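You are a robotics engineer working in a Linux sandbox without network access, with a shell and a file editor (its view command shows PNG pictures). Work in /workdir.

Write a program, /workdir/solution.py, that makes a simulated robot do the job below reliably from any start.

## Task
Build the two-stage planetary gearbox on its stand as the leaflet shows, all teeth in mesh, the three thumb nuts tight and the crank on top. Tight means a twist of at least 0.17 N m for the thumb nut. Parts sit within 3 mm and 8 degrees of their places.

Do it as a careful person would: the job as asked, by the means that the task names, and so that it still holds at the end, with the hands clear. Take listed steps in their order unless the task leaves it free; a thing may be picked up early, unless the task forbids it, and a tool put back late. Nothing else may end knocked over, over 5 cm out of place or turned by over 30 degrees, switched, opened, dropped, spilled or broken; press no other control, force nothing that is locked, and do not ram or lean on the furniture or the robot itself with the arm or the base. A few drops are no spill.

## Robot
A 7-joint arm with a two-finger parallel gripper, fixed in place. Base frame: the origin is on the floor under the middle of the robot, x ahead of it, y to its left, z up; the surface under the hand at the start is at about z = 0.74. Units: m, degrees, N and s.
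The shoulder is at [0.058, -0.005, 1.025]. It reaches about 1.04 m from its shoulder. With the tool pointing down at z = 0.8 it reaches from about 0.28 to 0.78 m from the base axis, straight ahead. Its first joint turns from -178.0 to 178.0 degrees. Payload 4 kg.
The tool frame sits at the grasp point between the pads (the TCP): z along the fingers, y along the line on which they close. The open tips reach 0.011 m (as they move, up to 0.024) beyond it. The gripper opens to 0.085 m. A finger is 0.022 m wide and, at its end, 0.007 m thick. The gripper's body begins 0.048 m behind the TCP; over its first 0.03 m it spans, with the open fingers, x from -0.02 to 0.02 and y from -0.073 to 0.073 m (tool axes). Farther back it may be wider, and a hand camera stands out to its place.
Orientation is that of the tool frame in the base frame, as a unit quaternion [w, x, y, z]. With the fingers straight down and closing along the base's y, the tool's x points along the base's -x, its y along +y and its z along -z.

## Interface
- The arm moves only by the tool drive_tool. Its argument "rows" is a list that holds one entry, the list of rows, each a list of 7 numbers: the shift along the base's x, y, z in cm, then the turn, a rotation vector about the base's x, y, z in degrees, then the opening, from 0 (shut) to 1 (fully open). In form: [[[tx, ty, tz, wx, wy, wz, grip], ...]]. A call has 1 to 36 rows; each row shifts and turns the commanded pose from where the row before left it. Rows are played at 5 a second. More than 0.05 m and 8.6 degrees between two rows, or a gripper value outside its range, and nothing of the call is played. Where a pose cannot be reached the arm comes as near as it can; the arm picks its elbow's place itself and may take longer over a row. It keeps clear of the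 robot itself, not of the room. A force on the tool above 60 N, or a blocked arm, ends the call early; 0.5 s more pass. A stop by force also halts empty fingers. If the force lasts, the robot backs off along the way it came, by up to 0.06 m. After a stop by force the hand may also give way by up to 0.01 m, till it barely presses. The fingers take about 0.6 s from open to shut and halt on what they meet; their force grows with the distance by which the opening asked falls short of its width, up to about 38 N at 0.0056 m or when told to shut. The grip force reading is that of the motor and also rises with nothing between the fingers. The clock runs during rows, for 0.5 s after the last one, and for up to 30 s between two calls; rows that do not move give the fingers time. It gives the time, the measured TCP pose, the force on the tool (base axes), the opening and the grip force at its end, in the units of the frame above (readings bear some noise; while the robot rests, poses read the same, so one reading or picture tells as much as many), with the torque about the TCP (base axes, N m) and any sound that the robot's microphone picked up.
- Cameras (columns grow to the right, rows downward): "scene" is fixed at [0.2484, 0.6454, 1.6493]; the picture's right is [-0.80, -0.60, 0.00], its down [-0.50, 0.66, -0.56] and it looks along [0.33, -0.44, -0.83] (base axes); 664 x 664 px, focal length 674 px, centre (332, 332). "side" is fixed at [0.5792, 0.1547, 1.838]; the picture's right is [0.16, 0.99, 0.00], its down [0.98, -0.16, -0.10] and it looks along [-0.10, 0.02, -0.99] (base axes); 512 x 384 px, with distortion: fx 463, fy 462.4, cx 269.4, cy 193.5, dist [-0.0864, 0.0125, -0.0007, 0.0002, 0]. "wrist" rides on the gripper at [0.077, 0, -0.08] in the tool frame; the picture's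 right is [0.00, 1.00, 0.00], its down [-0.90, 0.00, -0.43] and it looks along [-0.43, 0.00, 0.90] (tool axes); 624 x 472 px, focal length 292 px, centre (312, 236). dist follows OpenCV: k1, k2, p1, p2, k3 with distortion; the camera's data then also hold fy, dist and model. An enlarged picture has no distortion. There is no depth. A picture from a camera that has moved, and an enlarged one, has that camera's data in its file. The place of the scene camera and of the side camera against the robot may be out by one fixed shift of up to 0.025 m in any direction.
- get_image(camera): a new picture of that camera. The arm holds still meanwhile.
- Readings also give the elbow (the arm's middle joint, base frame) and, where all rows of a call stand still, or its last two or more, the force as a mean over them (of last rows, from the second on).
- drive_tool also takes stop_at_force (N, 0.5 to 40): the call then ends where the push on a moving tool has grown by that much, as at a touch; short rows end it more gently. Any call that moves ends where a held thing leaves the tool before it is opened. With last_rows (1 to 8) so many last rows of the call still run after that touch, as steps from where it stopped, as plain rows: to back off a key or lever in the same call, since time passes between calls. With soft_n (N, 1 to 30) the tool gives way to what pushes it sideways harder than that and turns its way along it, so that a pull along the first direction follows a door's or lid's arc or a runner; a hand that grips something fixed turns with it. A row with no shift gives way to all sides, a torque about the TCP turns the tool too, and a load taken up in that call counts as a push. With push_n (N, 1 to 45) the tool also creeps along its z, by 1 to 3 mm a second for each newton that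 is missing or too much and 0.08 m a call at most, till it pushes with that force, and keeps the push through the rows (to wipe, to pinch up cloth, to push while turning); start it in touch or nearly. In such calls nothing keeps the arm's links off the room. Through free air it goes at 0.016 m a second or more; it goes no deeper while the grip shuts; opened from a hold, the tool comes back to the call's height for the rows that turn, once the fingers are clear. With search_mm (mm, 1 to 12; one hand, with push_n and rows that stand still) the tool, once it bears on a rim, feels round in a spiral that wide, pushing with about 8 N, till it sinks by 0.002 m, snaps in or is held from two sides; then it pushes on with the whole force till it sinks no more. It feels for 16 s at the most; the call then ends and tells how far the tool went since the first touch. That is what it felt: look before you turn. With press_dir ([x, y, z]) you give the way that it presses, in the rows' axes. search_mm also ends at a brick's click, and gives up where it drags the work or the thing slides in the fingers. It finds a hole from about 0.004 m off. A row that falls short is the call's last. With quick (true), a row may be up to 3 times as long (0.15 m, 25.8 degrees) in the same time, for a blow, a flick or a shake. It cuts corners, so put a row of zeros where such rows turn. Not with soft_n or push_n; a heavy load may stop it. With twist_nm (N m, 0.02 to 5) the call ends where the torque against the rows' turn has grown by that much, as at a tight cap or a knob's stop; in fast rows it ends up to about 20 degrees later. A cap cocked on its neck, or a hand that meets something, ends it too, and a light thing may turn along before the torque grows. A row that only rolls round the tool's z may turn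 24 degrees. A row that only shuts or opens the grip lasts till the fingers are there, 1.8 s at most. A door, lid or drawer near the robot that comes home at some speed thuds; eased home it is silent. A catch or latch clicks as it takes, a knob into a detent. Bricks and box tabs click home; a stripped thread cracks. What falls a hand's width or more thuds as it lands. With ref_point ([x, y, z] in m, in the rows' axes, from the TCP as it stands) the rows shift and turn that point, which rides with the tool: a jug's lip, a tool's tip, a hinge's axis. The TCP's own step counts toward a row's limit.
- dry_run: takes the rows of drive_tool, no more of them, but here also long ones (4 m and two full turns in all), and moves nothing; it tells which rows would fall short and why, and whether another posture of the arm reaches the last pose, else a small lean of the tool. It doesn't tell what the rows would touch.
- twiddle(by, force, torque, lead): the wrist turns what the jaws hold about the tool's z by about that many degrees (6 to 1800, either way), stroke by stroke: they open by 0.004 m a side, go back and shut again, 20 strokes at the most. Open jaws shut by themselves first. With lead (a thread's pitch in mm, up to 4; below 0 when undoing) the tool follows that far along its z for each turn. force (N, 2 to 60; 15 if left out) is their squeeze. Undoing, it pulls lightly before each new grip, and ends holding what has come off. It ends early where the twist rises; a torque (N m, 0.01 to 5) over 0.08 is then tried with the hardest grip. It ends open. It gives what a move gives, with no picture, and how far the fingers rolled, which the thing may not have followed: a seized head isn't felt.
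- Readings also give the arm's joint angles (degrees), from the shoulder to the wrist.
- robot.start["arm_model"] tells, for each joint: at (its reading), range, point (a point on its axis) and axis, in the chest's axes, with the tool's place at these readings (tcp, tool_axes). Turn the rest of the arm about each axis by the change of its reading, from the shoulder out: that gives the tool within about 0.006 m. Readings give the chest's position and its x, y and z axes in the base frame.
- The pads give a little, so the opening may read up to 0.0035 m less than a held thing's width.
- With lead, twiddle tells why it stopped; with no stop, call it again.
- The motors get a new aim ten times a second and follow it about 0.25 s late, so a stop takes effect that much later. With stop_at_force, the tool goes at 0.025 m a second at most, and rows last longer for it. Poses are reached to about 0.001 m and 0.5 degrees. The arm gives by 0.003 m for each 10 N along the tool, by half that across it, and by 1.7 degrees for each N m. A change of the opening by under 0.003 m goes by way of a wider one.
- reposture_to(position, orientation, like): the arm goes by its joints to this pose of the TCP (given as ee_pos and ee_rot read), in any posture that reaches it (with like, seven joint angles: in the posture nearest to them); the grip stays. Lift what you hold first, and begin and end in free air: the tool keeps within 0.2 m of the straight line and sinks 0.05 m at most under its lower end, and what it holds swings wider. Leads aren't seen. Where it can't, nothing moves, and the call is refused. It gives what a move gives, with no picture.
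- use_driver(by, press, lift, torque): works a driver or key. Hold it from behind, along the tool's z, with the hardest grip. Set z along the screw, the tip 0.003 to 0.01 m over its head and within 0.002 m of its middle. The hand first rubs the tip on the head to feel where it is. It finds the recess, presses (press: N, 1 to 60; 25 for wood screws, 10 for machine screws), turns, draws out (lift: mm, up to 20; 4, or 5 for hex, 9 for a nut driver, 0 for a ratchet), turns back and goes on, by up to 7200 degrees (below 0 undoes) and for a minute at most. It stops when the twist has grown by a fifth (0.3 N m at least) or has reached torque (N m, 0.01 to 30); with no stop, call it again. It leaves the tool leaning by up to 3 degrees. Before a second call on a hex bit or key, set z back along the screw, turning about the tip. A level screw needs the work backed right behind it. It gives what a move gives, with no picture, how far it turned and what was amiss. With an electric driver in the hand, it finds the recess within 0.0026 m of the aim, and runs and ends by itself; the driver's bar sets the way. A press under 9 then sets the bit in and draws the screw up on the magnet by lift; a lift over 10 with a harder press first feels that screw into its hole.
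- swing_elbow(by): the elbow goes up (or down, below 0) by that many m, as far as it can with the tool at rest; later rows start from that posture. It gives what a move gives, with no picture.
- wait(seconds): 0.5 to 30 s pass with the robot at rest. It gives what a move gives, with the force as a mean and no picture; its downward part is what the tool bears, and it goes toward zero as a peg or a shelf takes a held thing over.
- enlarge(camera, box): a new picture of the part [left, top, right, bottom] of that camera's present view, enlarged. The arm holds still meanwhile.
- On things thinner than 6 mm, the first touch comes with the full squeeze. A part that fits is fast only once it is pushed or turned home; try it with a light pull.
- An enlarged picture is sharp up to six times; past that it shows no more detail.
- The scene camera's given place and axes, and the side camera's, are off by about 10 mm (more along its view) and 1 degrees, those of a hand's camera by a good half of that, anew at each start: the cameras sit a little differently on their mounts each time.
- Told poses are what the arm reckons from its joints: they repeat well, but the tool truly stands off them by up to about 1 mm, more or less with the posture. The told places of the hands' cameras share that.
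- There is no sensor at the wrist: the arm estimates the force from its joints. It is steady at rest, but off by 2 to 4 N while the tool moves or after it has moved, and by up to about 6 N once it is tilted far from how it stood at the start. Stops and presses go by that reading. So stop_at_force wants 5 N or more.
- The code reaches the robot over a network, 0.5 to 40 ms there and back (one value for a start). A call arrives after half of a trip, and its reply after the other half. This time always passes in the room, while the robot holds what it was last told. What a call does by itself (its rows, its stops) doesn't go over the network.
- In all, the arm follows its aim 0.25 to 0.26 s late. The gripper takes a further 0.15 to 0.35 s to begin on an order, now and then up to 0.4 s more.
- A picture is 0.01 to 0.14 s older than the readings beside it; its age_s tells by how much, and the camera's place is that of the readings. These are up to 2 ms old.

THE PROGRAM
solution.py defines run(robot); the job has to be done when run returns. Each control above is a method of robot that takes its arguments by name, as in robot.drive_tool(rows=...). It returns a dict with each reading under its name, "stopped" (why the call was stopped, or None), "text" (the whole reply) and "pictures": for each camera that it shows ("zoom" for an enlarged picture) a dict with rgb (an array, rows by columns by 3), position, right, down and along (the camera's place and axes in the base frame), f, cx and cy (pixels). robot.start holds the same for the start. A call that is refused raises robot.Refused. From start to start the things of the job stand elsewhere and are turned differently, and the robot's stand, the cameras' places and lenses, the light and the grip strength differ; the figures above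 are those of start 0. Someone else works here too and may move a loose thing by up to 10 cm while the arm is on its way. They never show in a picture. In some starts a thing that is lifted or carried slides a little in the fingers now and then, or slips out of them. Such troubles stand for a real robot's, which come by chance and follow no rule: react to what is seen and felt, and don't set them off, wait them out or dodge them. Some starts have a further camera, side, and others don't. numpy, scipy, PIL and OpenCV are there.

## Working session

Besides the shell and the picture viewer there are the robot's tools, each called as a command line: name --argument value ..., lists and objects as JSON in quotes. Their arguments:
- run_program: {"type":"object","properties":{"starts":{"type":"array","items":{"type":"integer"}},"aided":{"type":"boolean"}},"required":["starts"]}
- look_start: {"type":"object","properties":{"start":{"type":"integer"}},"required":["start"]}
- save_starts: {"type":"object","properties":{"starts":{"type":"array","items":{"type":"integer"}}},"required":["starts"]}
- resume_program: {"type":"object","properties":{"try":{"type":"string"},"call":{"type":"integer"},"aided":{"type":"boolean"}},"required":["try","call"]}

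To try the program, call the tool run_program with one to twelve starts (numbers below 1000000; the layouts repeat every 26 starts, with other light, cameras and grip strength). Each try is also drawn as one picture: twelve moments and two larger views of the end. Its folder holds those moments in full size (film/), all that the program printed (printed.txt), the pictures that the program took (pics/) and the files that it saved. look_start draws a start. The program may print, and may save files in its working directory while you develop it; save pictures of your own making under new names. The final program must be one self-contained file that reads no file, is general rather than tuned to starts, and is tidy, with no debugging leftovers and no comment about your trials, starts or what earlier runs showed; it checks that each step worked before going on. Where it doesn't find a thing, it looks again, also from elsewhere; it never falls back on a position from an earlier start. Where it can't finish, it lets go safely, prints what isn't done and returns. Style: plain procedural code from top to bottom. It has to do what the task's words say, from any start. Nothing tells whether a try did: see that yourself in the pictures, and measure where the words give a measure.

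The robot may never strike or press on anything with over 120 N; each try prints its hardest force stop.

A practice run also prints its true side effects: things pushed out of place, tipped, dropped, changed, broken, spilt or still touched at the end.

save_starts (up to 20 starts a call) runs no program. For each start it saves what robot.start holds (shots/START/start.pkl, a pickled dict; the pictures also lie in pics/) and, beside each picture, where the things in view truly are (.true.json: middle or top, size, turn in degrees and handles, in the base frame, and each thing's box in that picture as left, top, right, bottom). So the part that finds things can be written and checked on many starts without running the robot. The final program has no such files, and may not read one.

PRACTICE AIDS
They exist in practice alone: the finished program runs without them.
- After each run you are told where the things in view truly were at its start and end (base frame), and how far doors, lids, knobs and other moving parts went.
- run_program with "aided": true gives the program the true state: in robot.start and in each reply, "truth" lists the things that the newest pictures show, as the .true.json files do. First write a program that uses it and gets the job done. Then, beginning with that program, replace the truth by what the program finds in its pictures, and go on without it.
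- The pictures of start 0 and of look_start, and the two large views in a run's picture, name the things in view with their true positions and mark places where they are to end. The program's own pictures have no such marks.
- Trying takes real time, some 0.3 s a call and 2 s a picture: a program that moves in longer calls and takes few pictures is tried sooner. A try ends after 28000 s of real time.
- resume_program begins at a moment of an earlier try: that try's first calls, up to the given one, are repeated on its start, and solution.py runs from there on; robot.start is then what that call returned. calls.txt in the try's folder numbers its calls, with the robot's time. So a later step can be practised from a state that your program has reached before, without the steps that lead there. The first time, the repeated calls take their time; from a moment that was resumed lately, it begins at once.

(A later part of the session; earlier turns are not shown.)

View /workdir/tmp/sheet034_16.png

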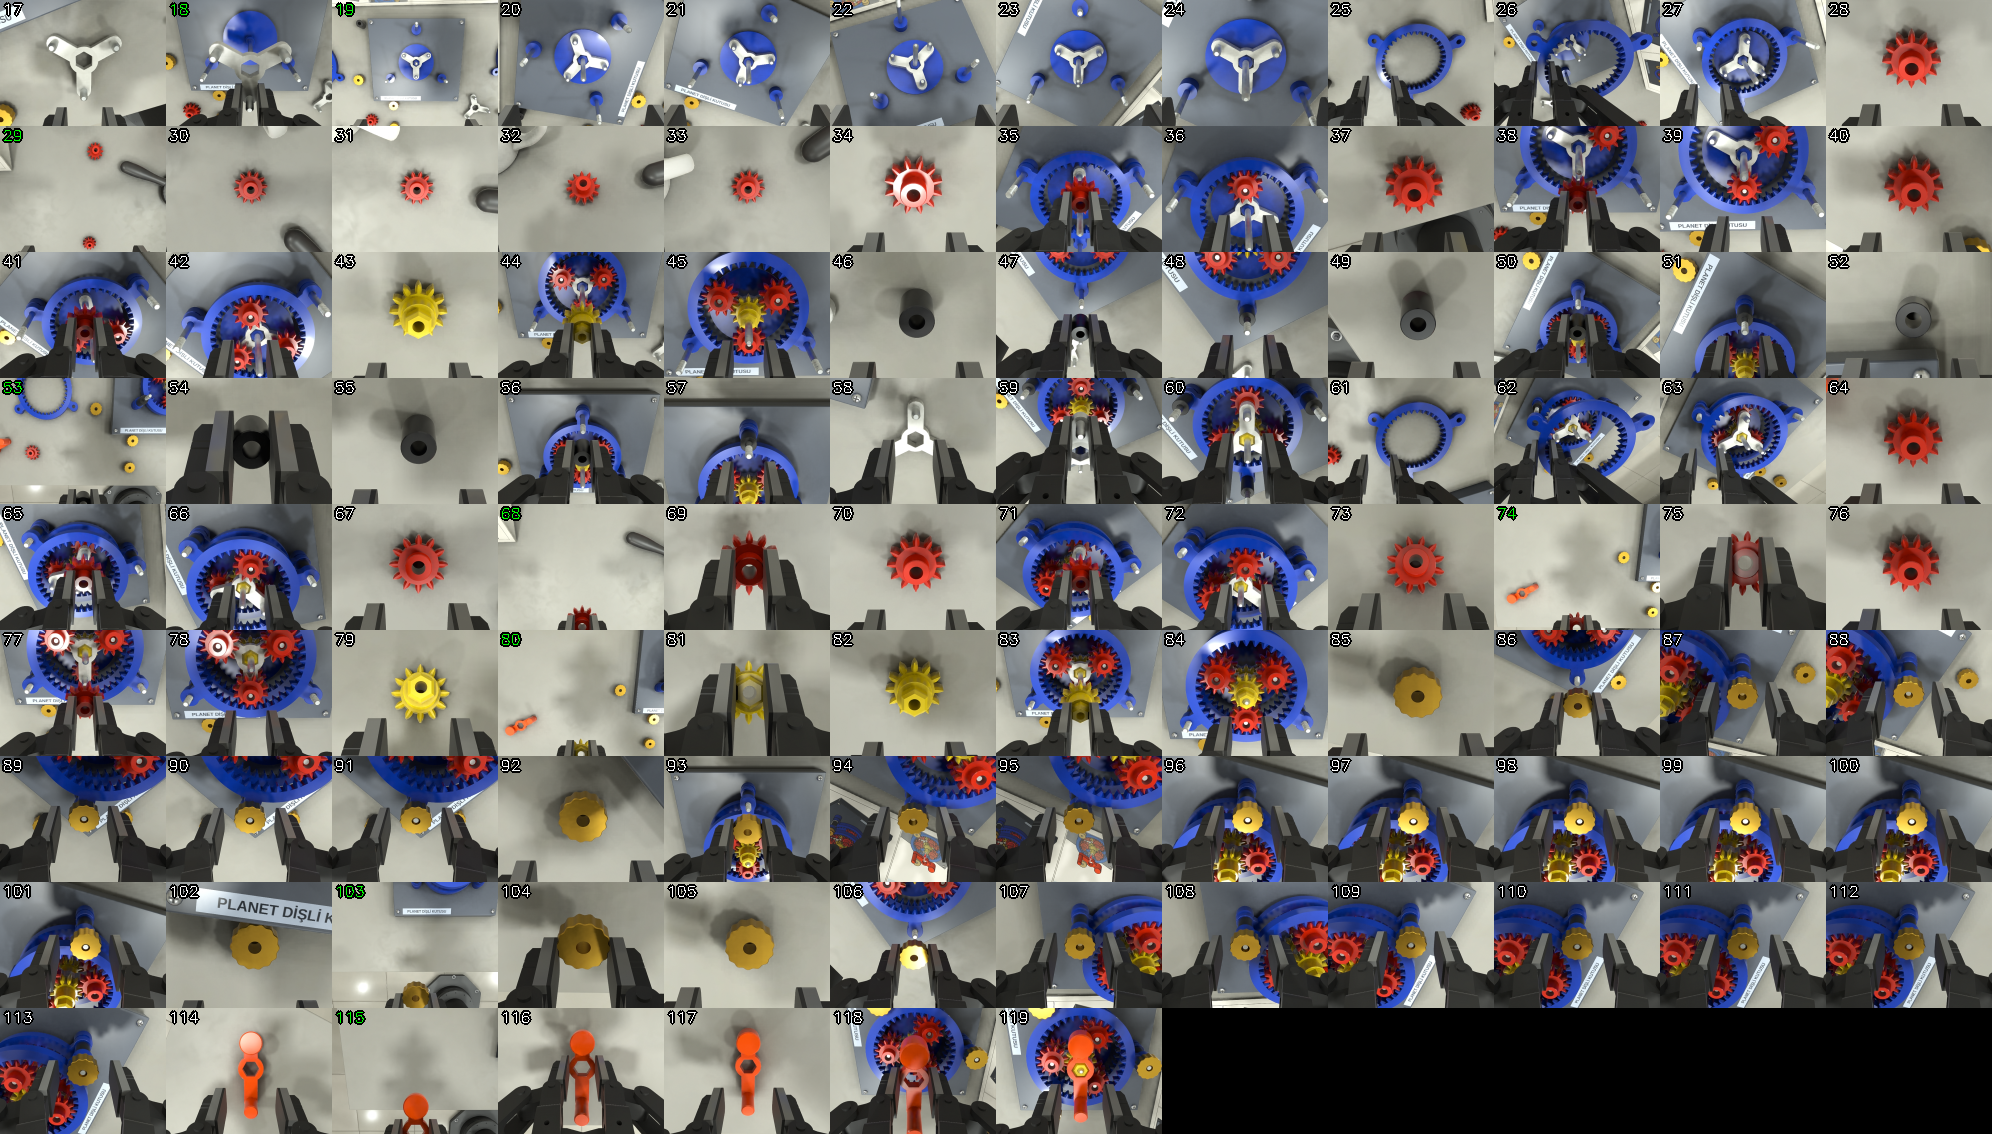

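View /workdir/tmp/sheet034_18.png

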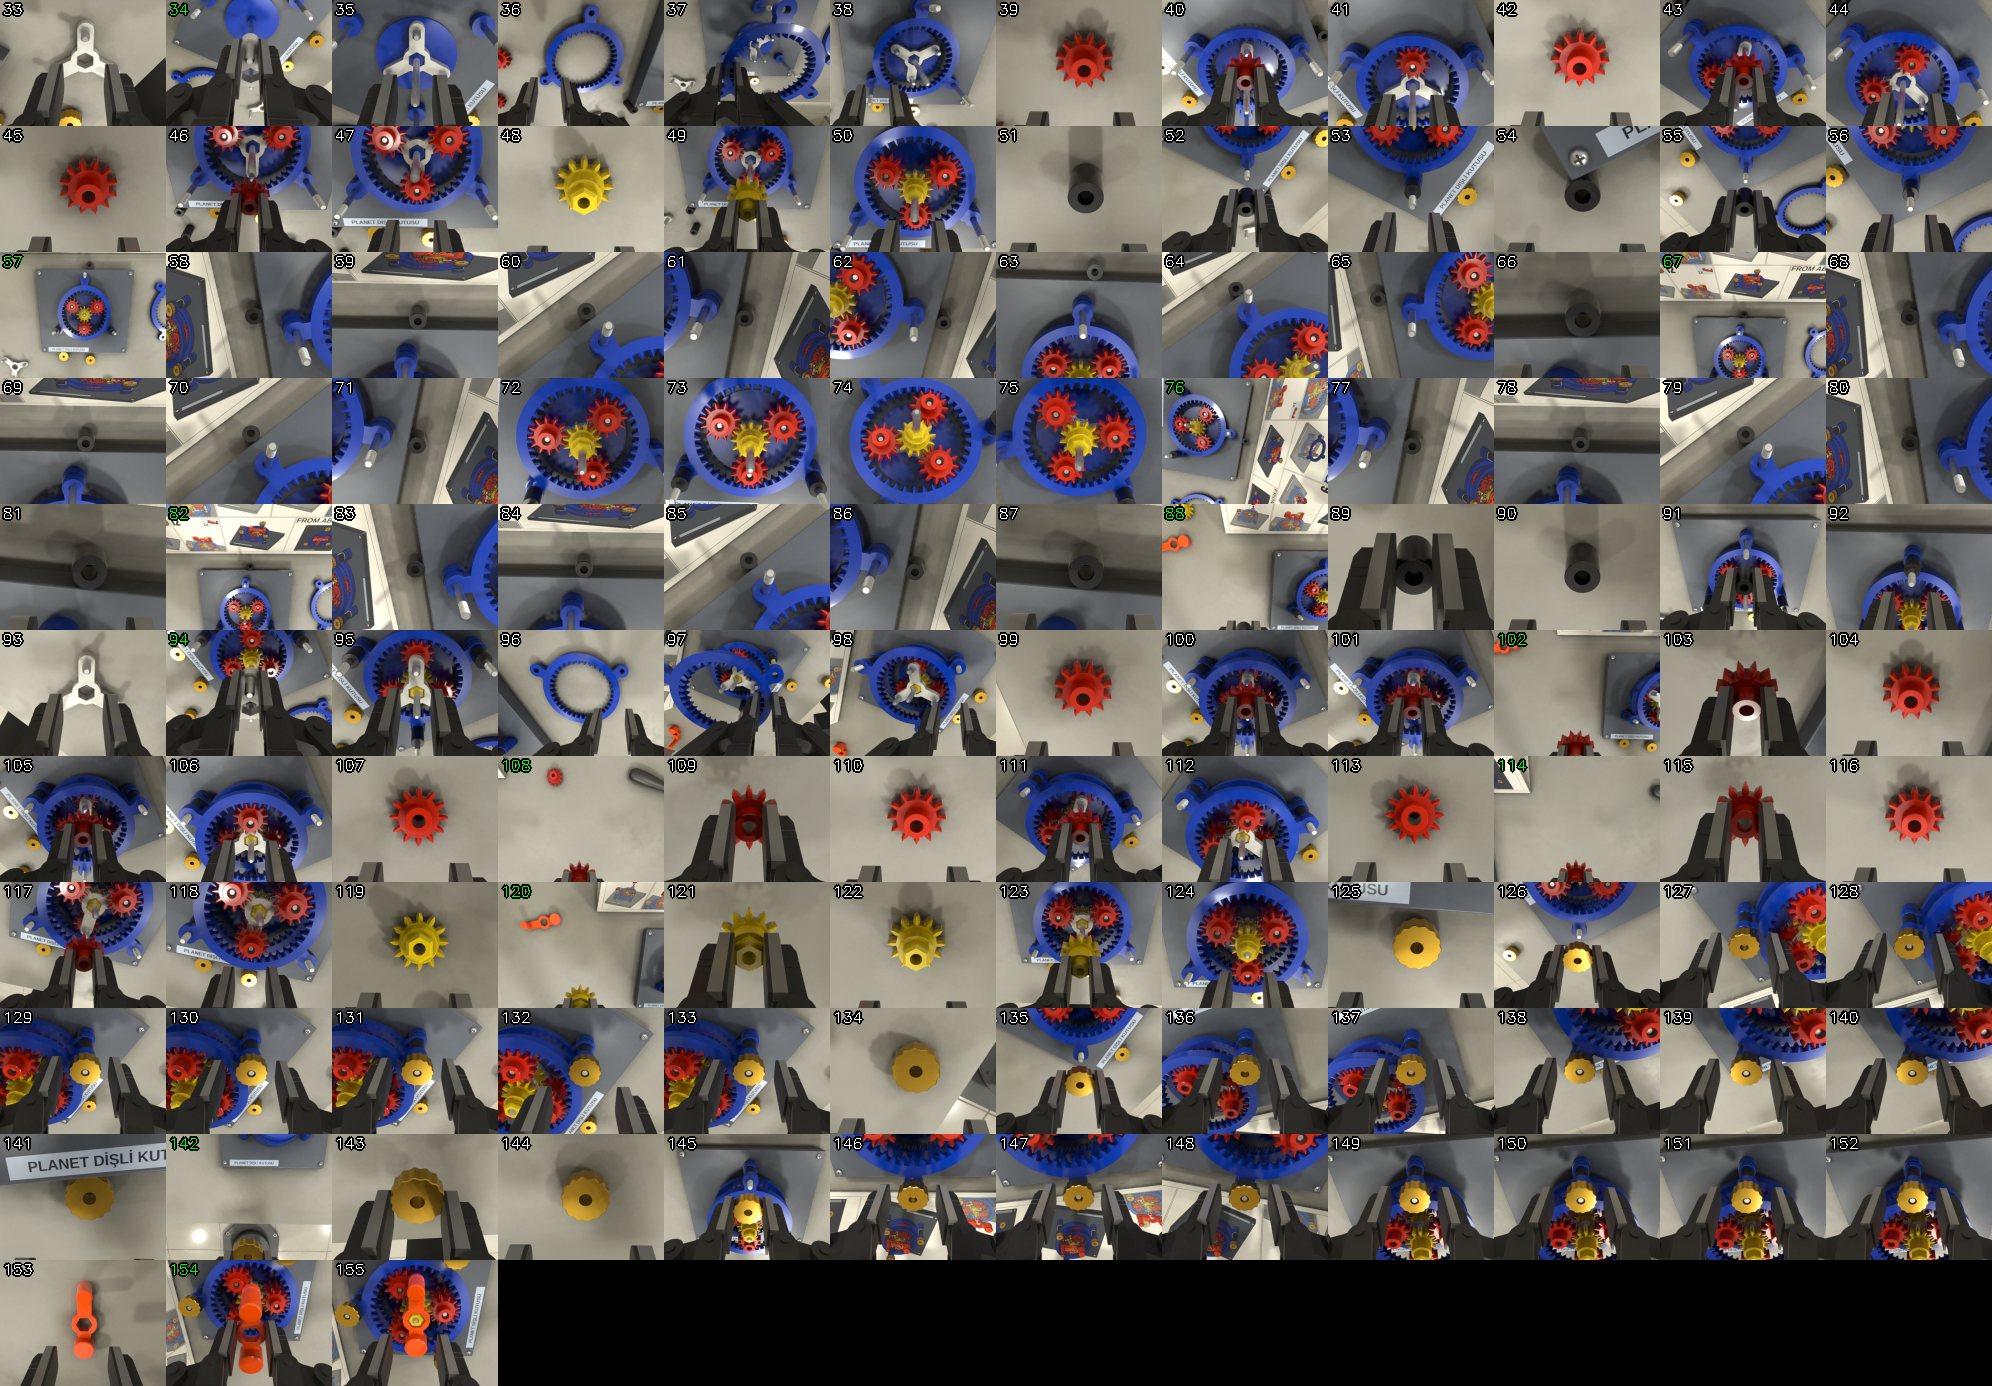

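View /workdir/tmp/sheet034_19.png

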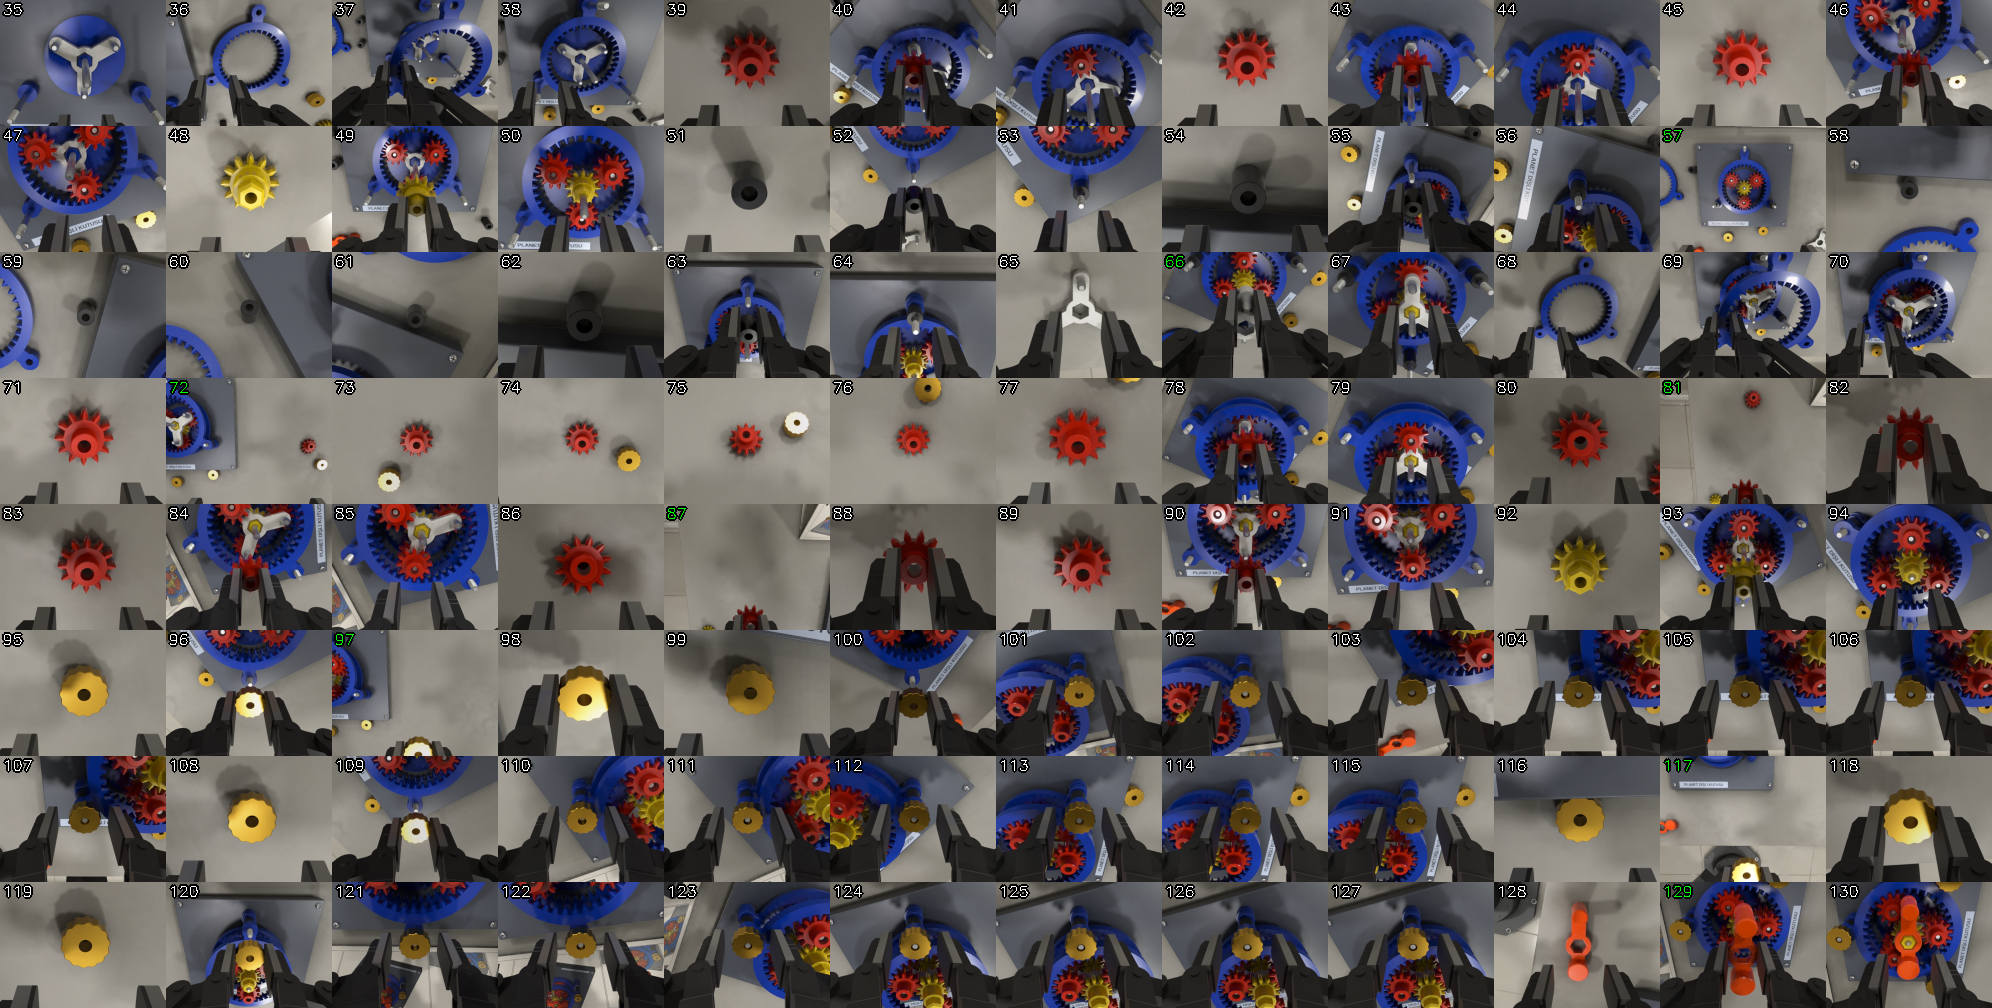

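View /workdir/tmp/sheet034_20.png

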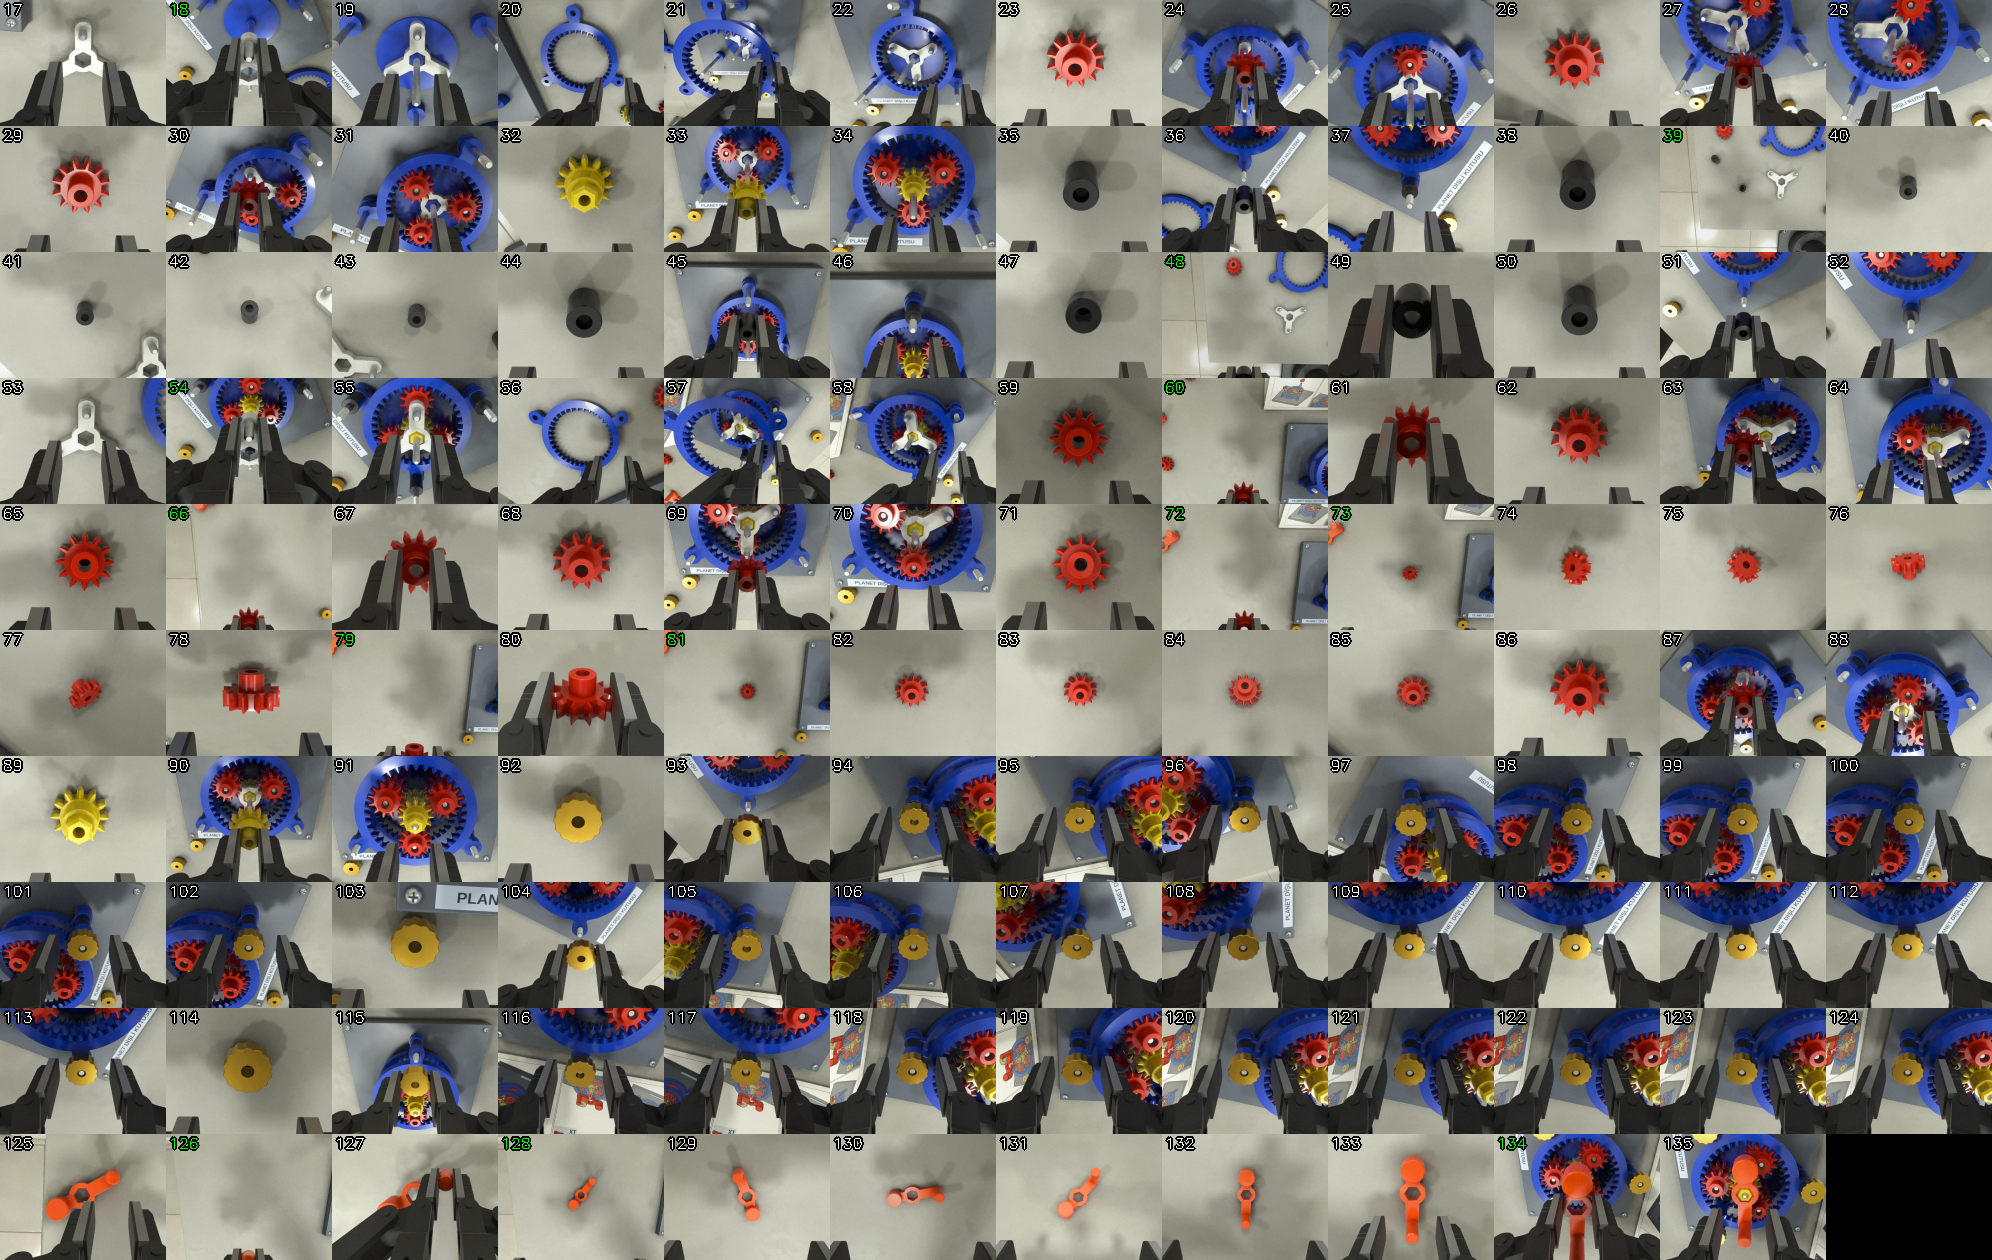

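View /workdir/tmp/sheet034_21.png

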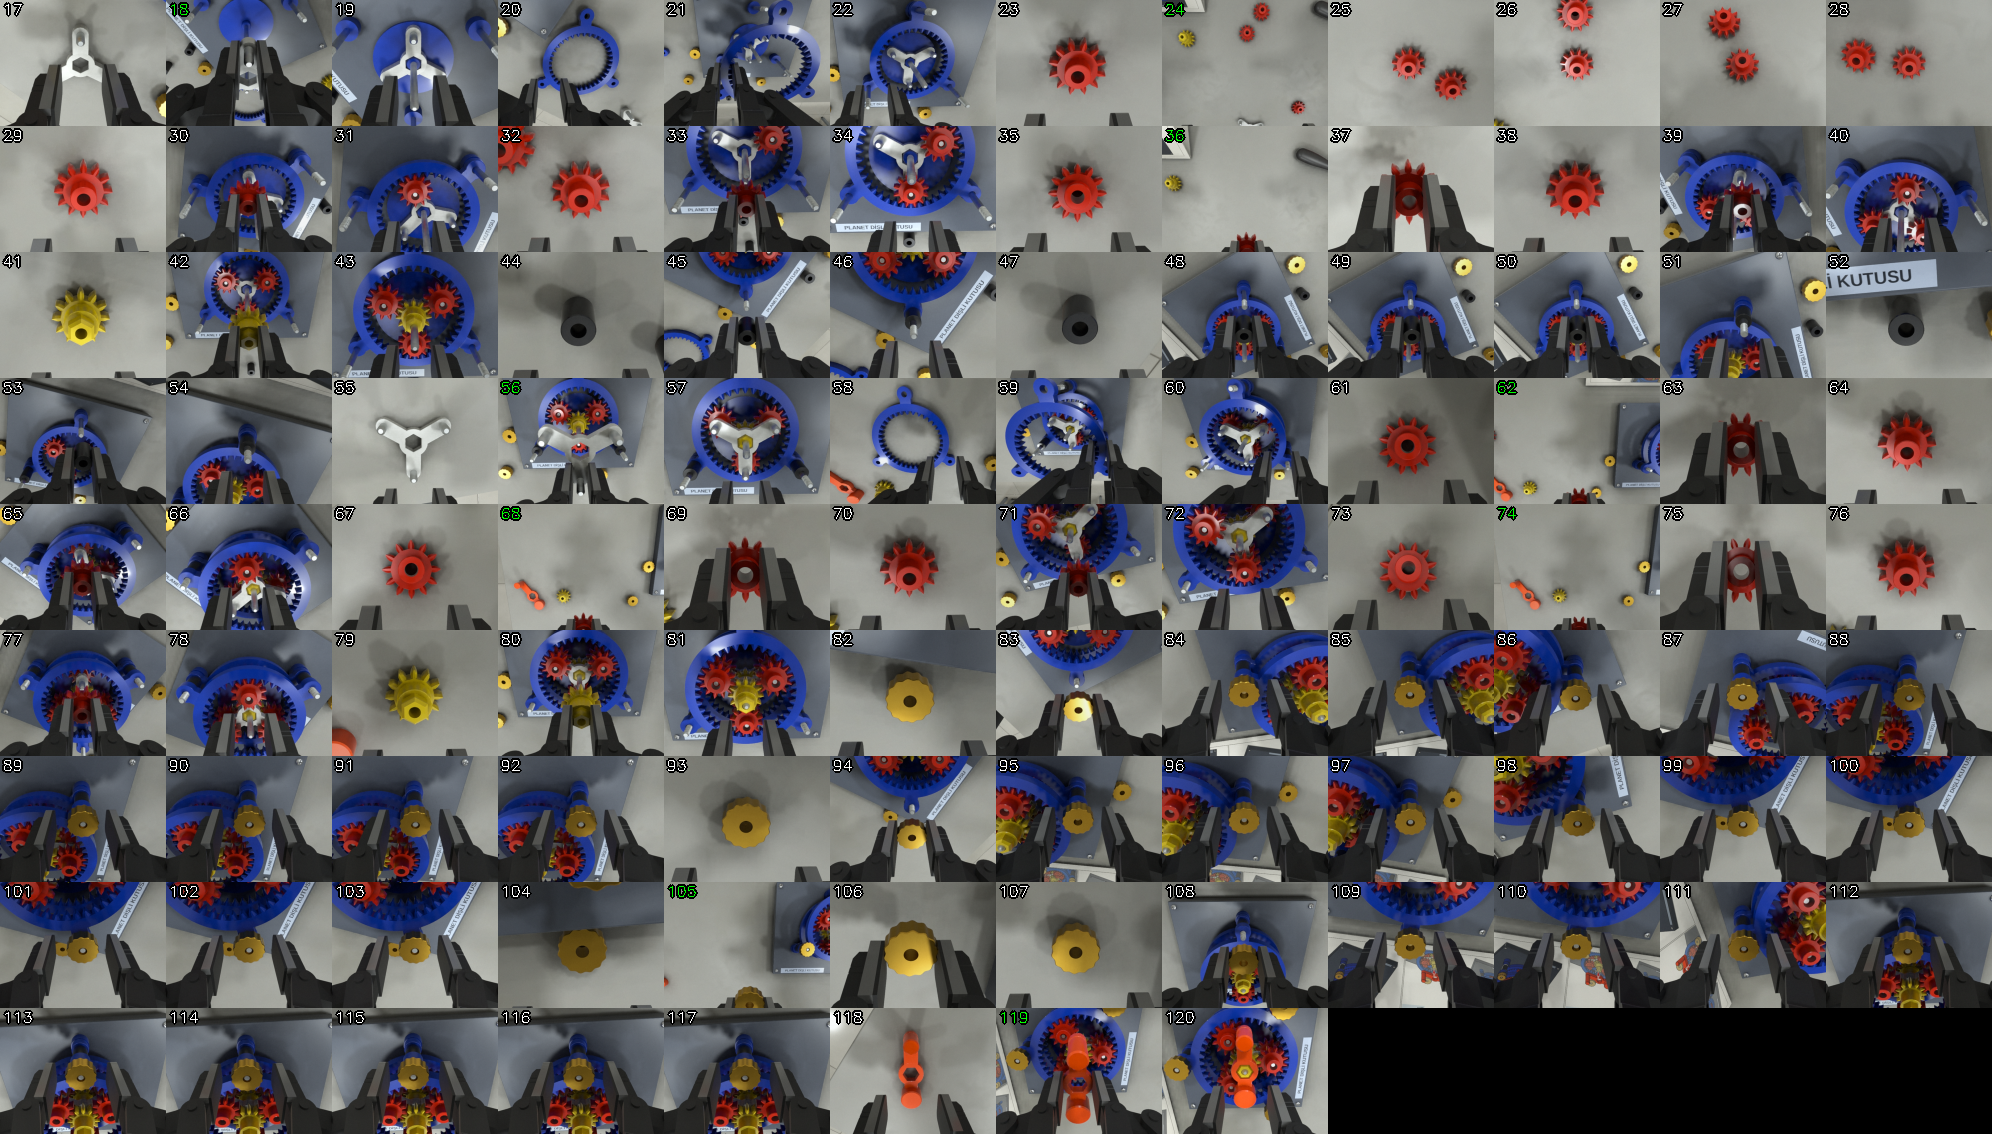

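View /workdir/tmp/sheet034_22.png

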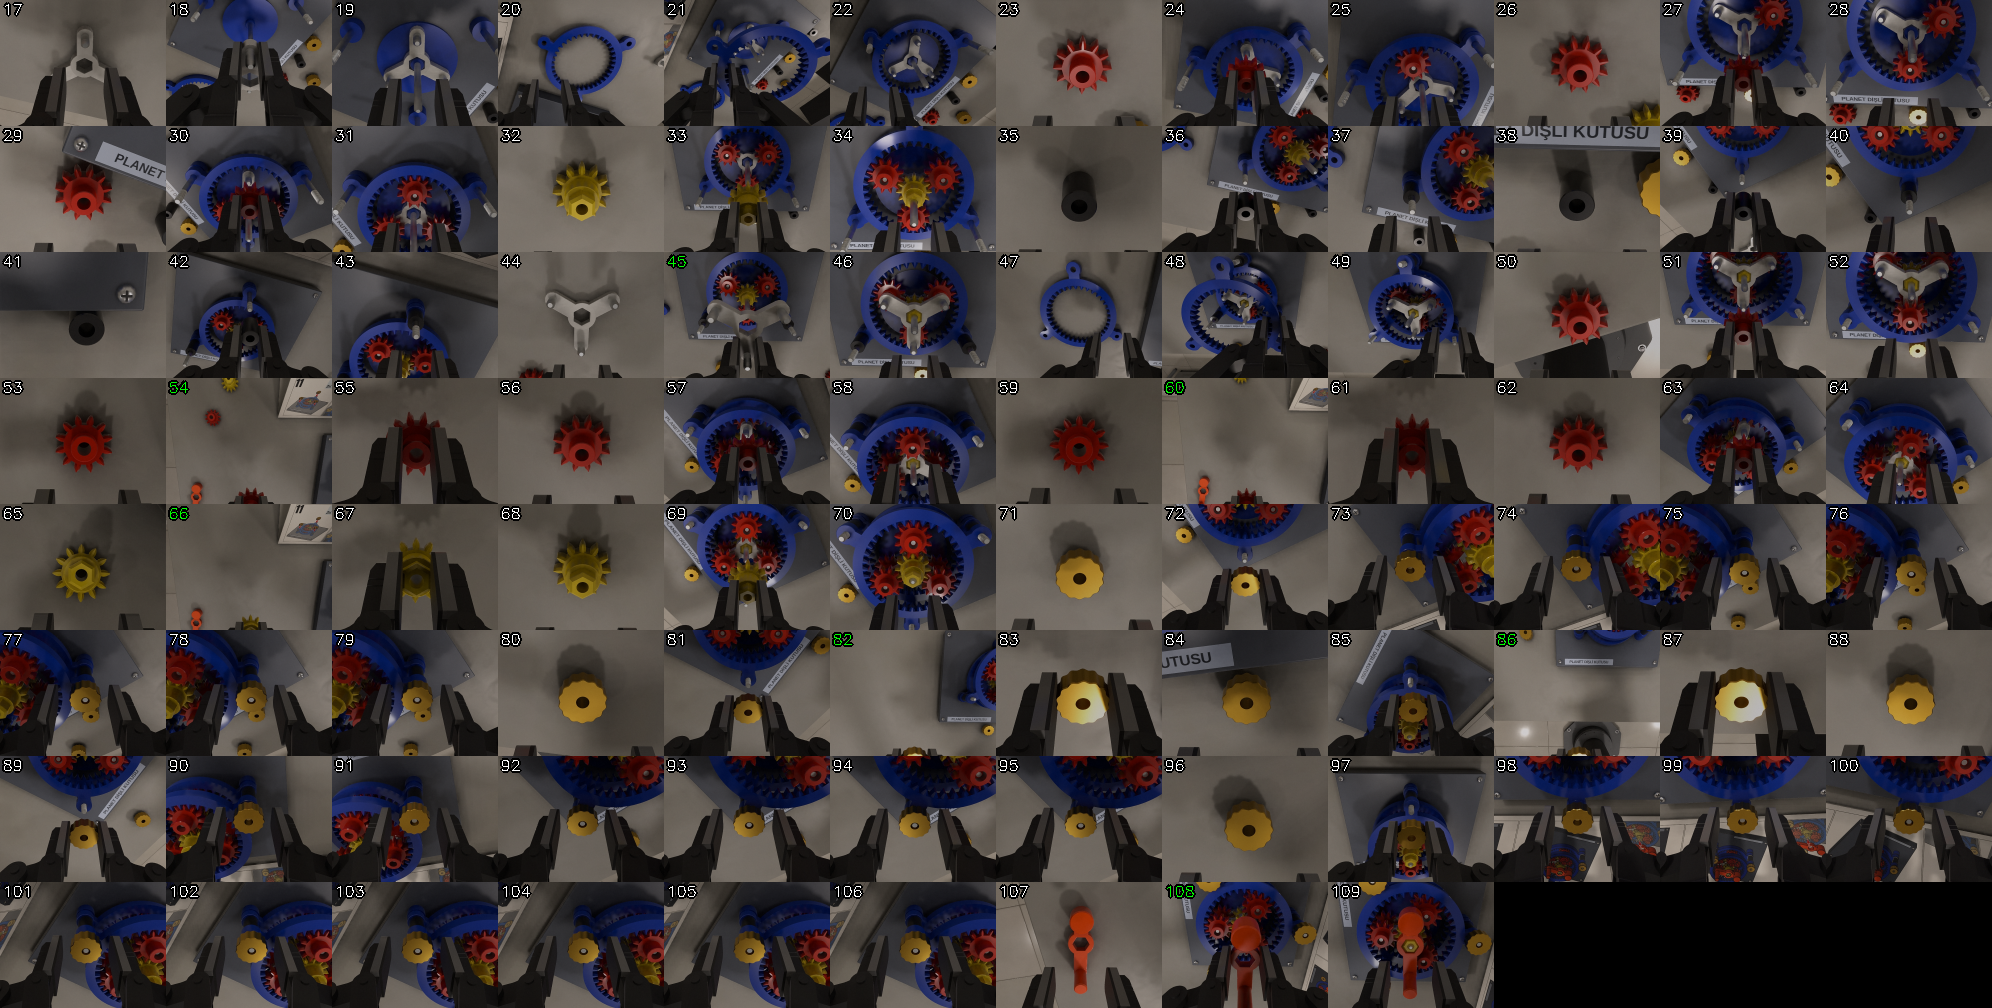

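View /workdir/tmp/sheet034_23.png

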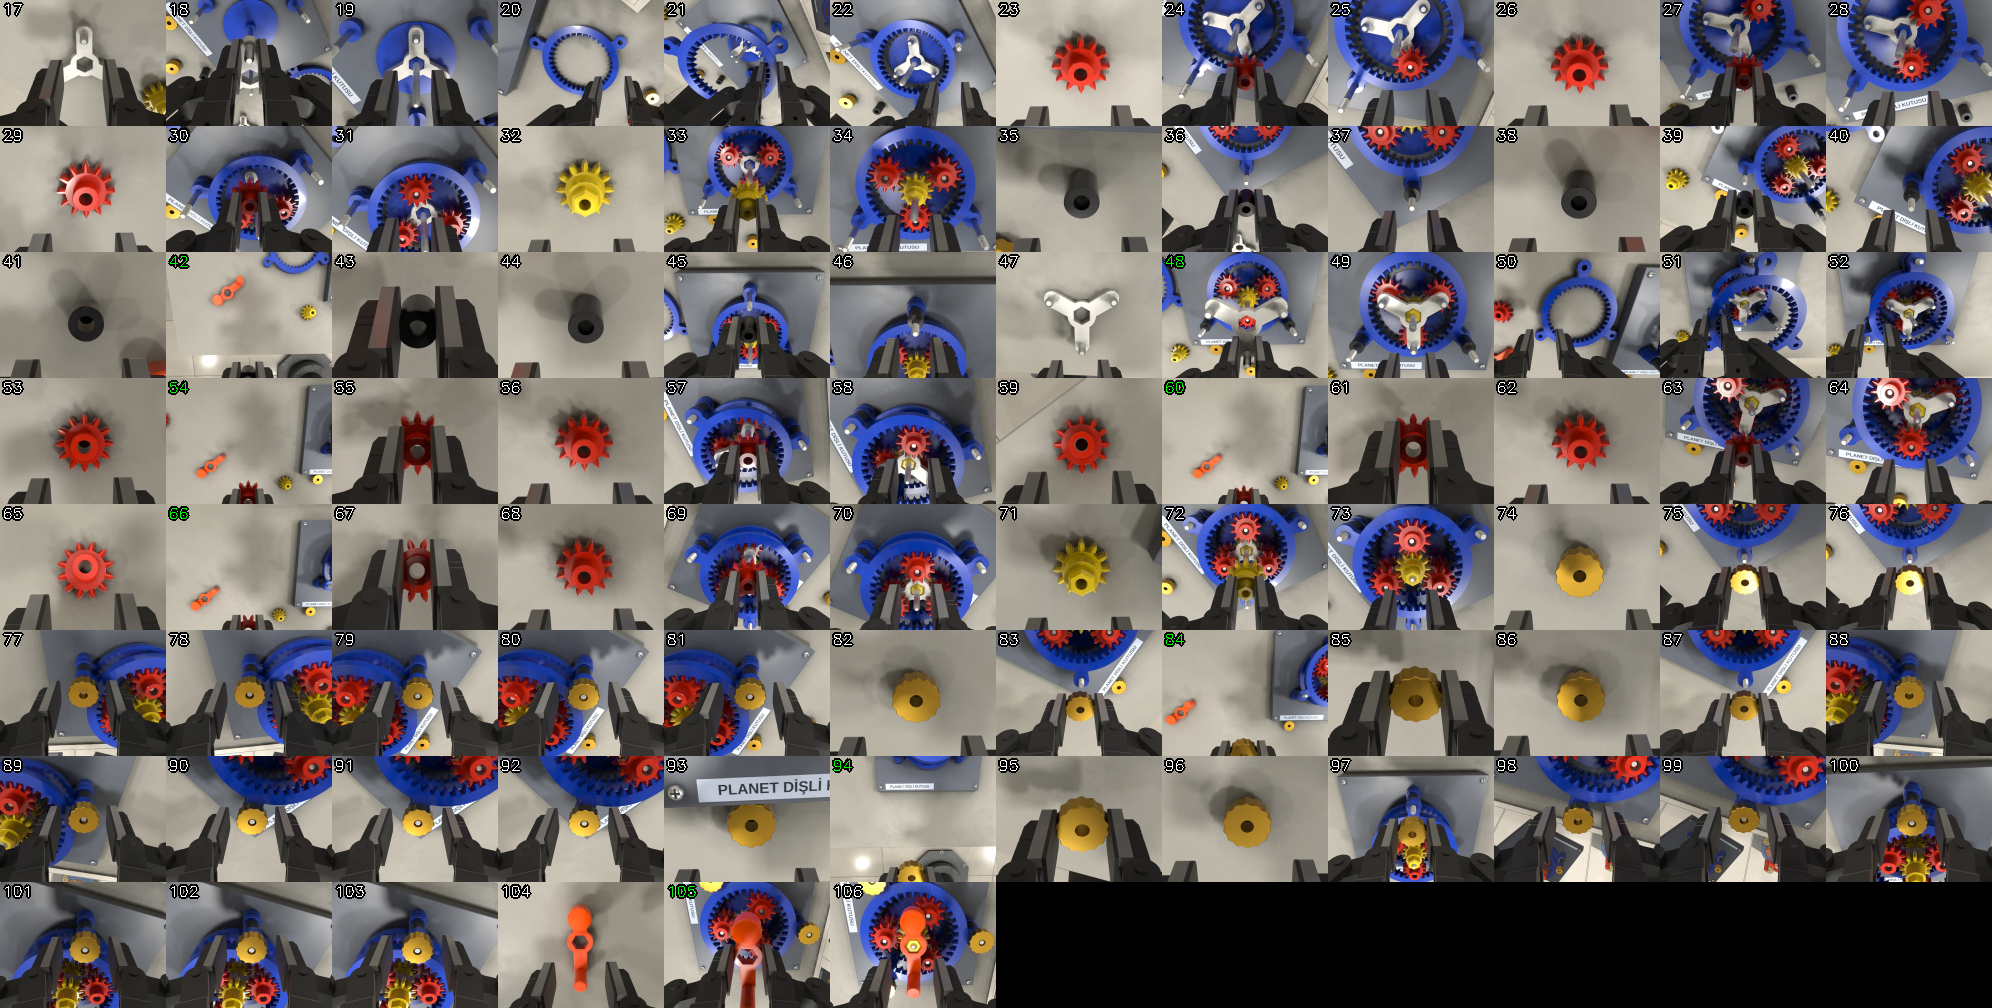

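View /workdir/tmp/sheet034_24.png

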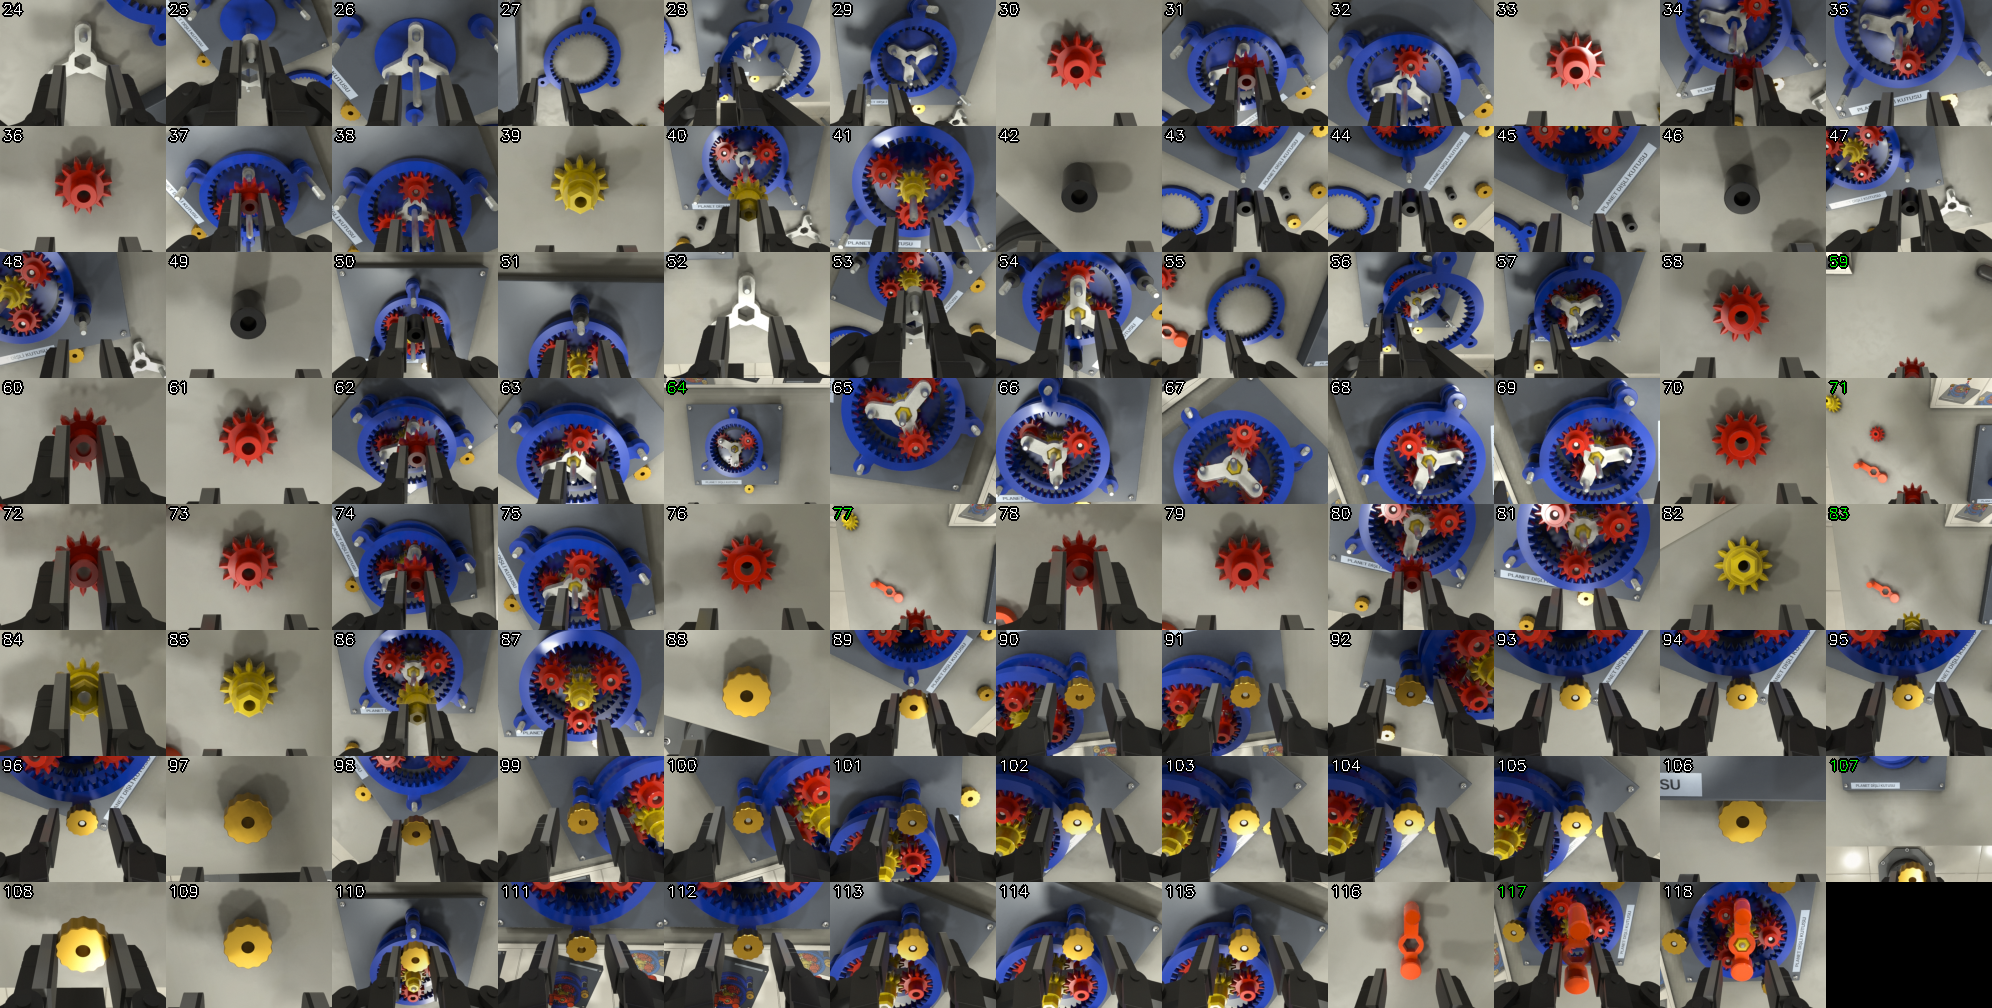

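run_program --starts '[25]'

```text
start 25: the program ran to its end; ended at 1389 s after 514 calls; force stops 0; side effects: none; picture: runs/035_start25/film.png
truly, at the start (base frame, m): planet gear middle [0.22, 0.768, 0.75], turned 59.0 degrees; planet gear middle [0.282, 0.434, 0.75], turned -122.0 degrees; planet gear middle [0.094, 0.708, 0.75], turned -107.0 degrees; planet carrier middle [0.183, 0.495, 0.752], turned 152.0 degrees; sun gear middle [0.106, 0.55, 0.755], turned -120.0 degrees; ring gear middle [0.259, 0.626, 0.745], turned -52.0 degrees; planet gear middle [0.574, 0.11, 0.75], turned 94.0 degrees; planet gear middle [0.728, 0.2, 0.75], turned 156.0 degrees; planet gear middle [0.617, 0.175, 0.75], turned 55.0 degrees; planet carrier middle [0.48, 0.205, 0.752], turned -47.0 degrees; sun gear middle [0.635, 0.042, 0.755], turned 44.0 degrees; ring gear middle [0.554, 0.305, 0.745], turned 139.0 degrees; spacer middle [0.334, 0.313, 0.75], turned 159.0 degrees; spacer middle [0.448, 0.564, 0.75], turned -59.0 degrees; spacer middle [0.354, 0.568, 0.75], turned 84.0 degrees; crank middle [0.076, 0.639, 0.757], turned 118.0 degrees
truly, at the end (base frame, m): planet gear middle [0.449, 0.442, 0.811], turned -60.0 degrees; planet gear middle [0.399, 0.428, 0.811], turned -120.0 degrees; planet gear middle [0.413, 0.478, 0.811], turned -92.0 degrees; planet carrier middle [0.419, 0.457, 0.775], turned -165.0 degrees; sun gear middle [0.42, 0.449, 0.816], turned -164.0 degrees; ring gear middle [0.428, 0.457, 0.806], turned -45.0 degrees; planet gear middle [0.413, 0.478, 0.781], turned -150.0 degrees; planet gear middle [0.4, 0.428, 0.781], turned 180.0 degrees; planet gear middle [0.45, 0.442, 0.781], turned -31.0 degrees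; planet carrier middle [0.415, 0.444, 0.805], turned -45.0 degrees; sun gear middle [0.42, 0.449, 0.786], turned 76.0 degrees; ring gear middle [0.424, 0.439, 0.776], turned -165.0 degrees; spacer middle [0.439, 0.383, 0.791], turned 156.0 degrees; spacer middle [0.469, 0.497, 0.791], turned -44.0 degrees; spacer middle [0.356, 0.467, 0.791], turned 132.0 degrees; crank middle [0.423, 0.447, 0.839], turned -44.0 degrees
The gearbox is built.
```

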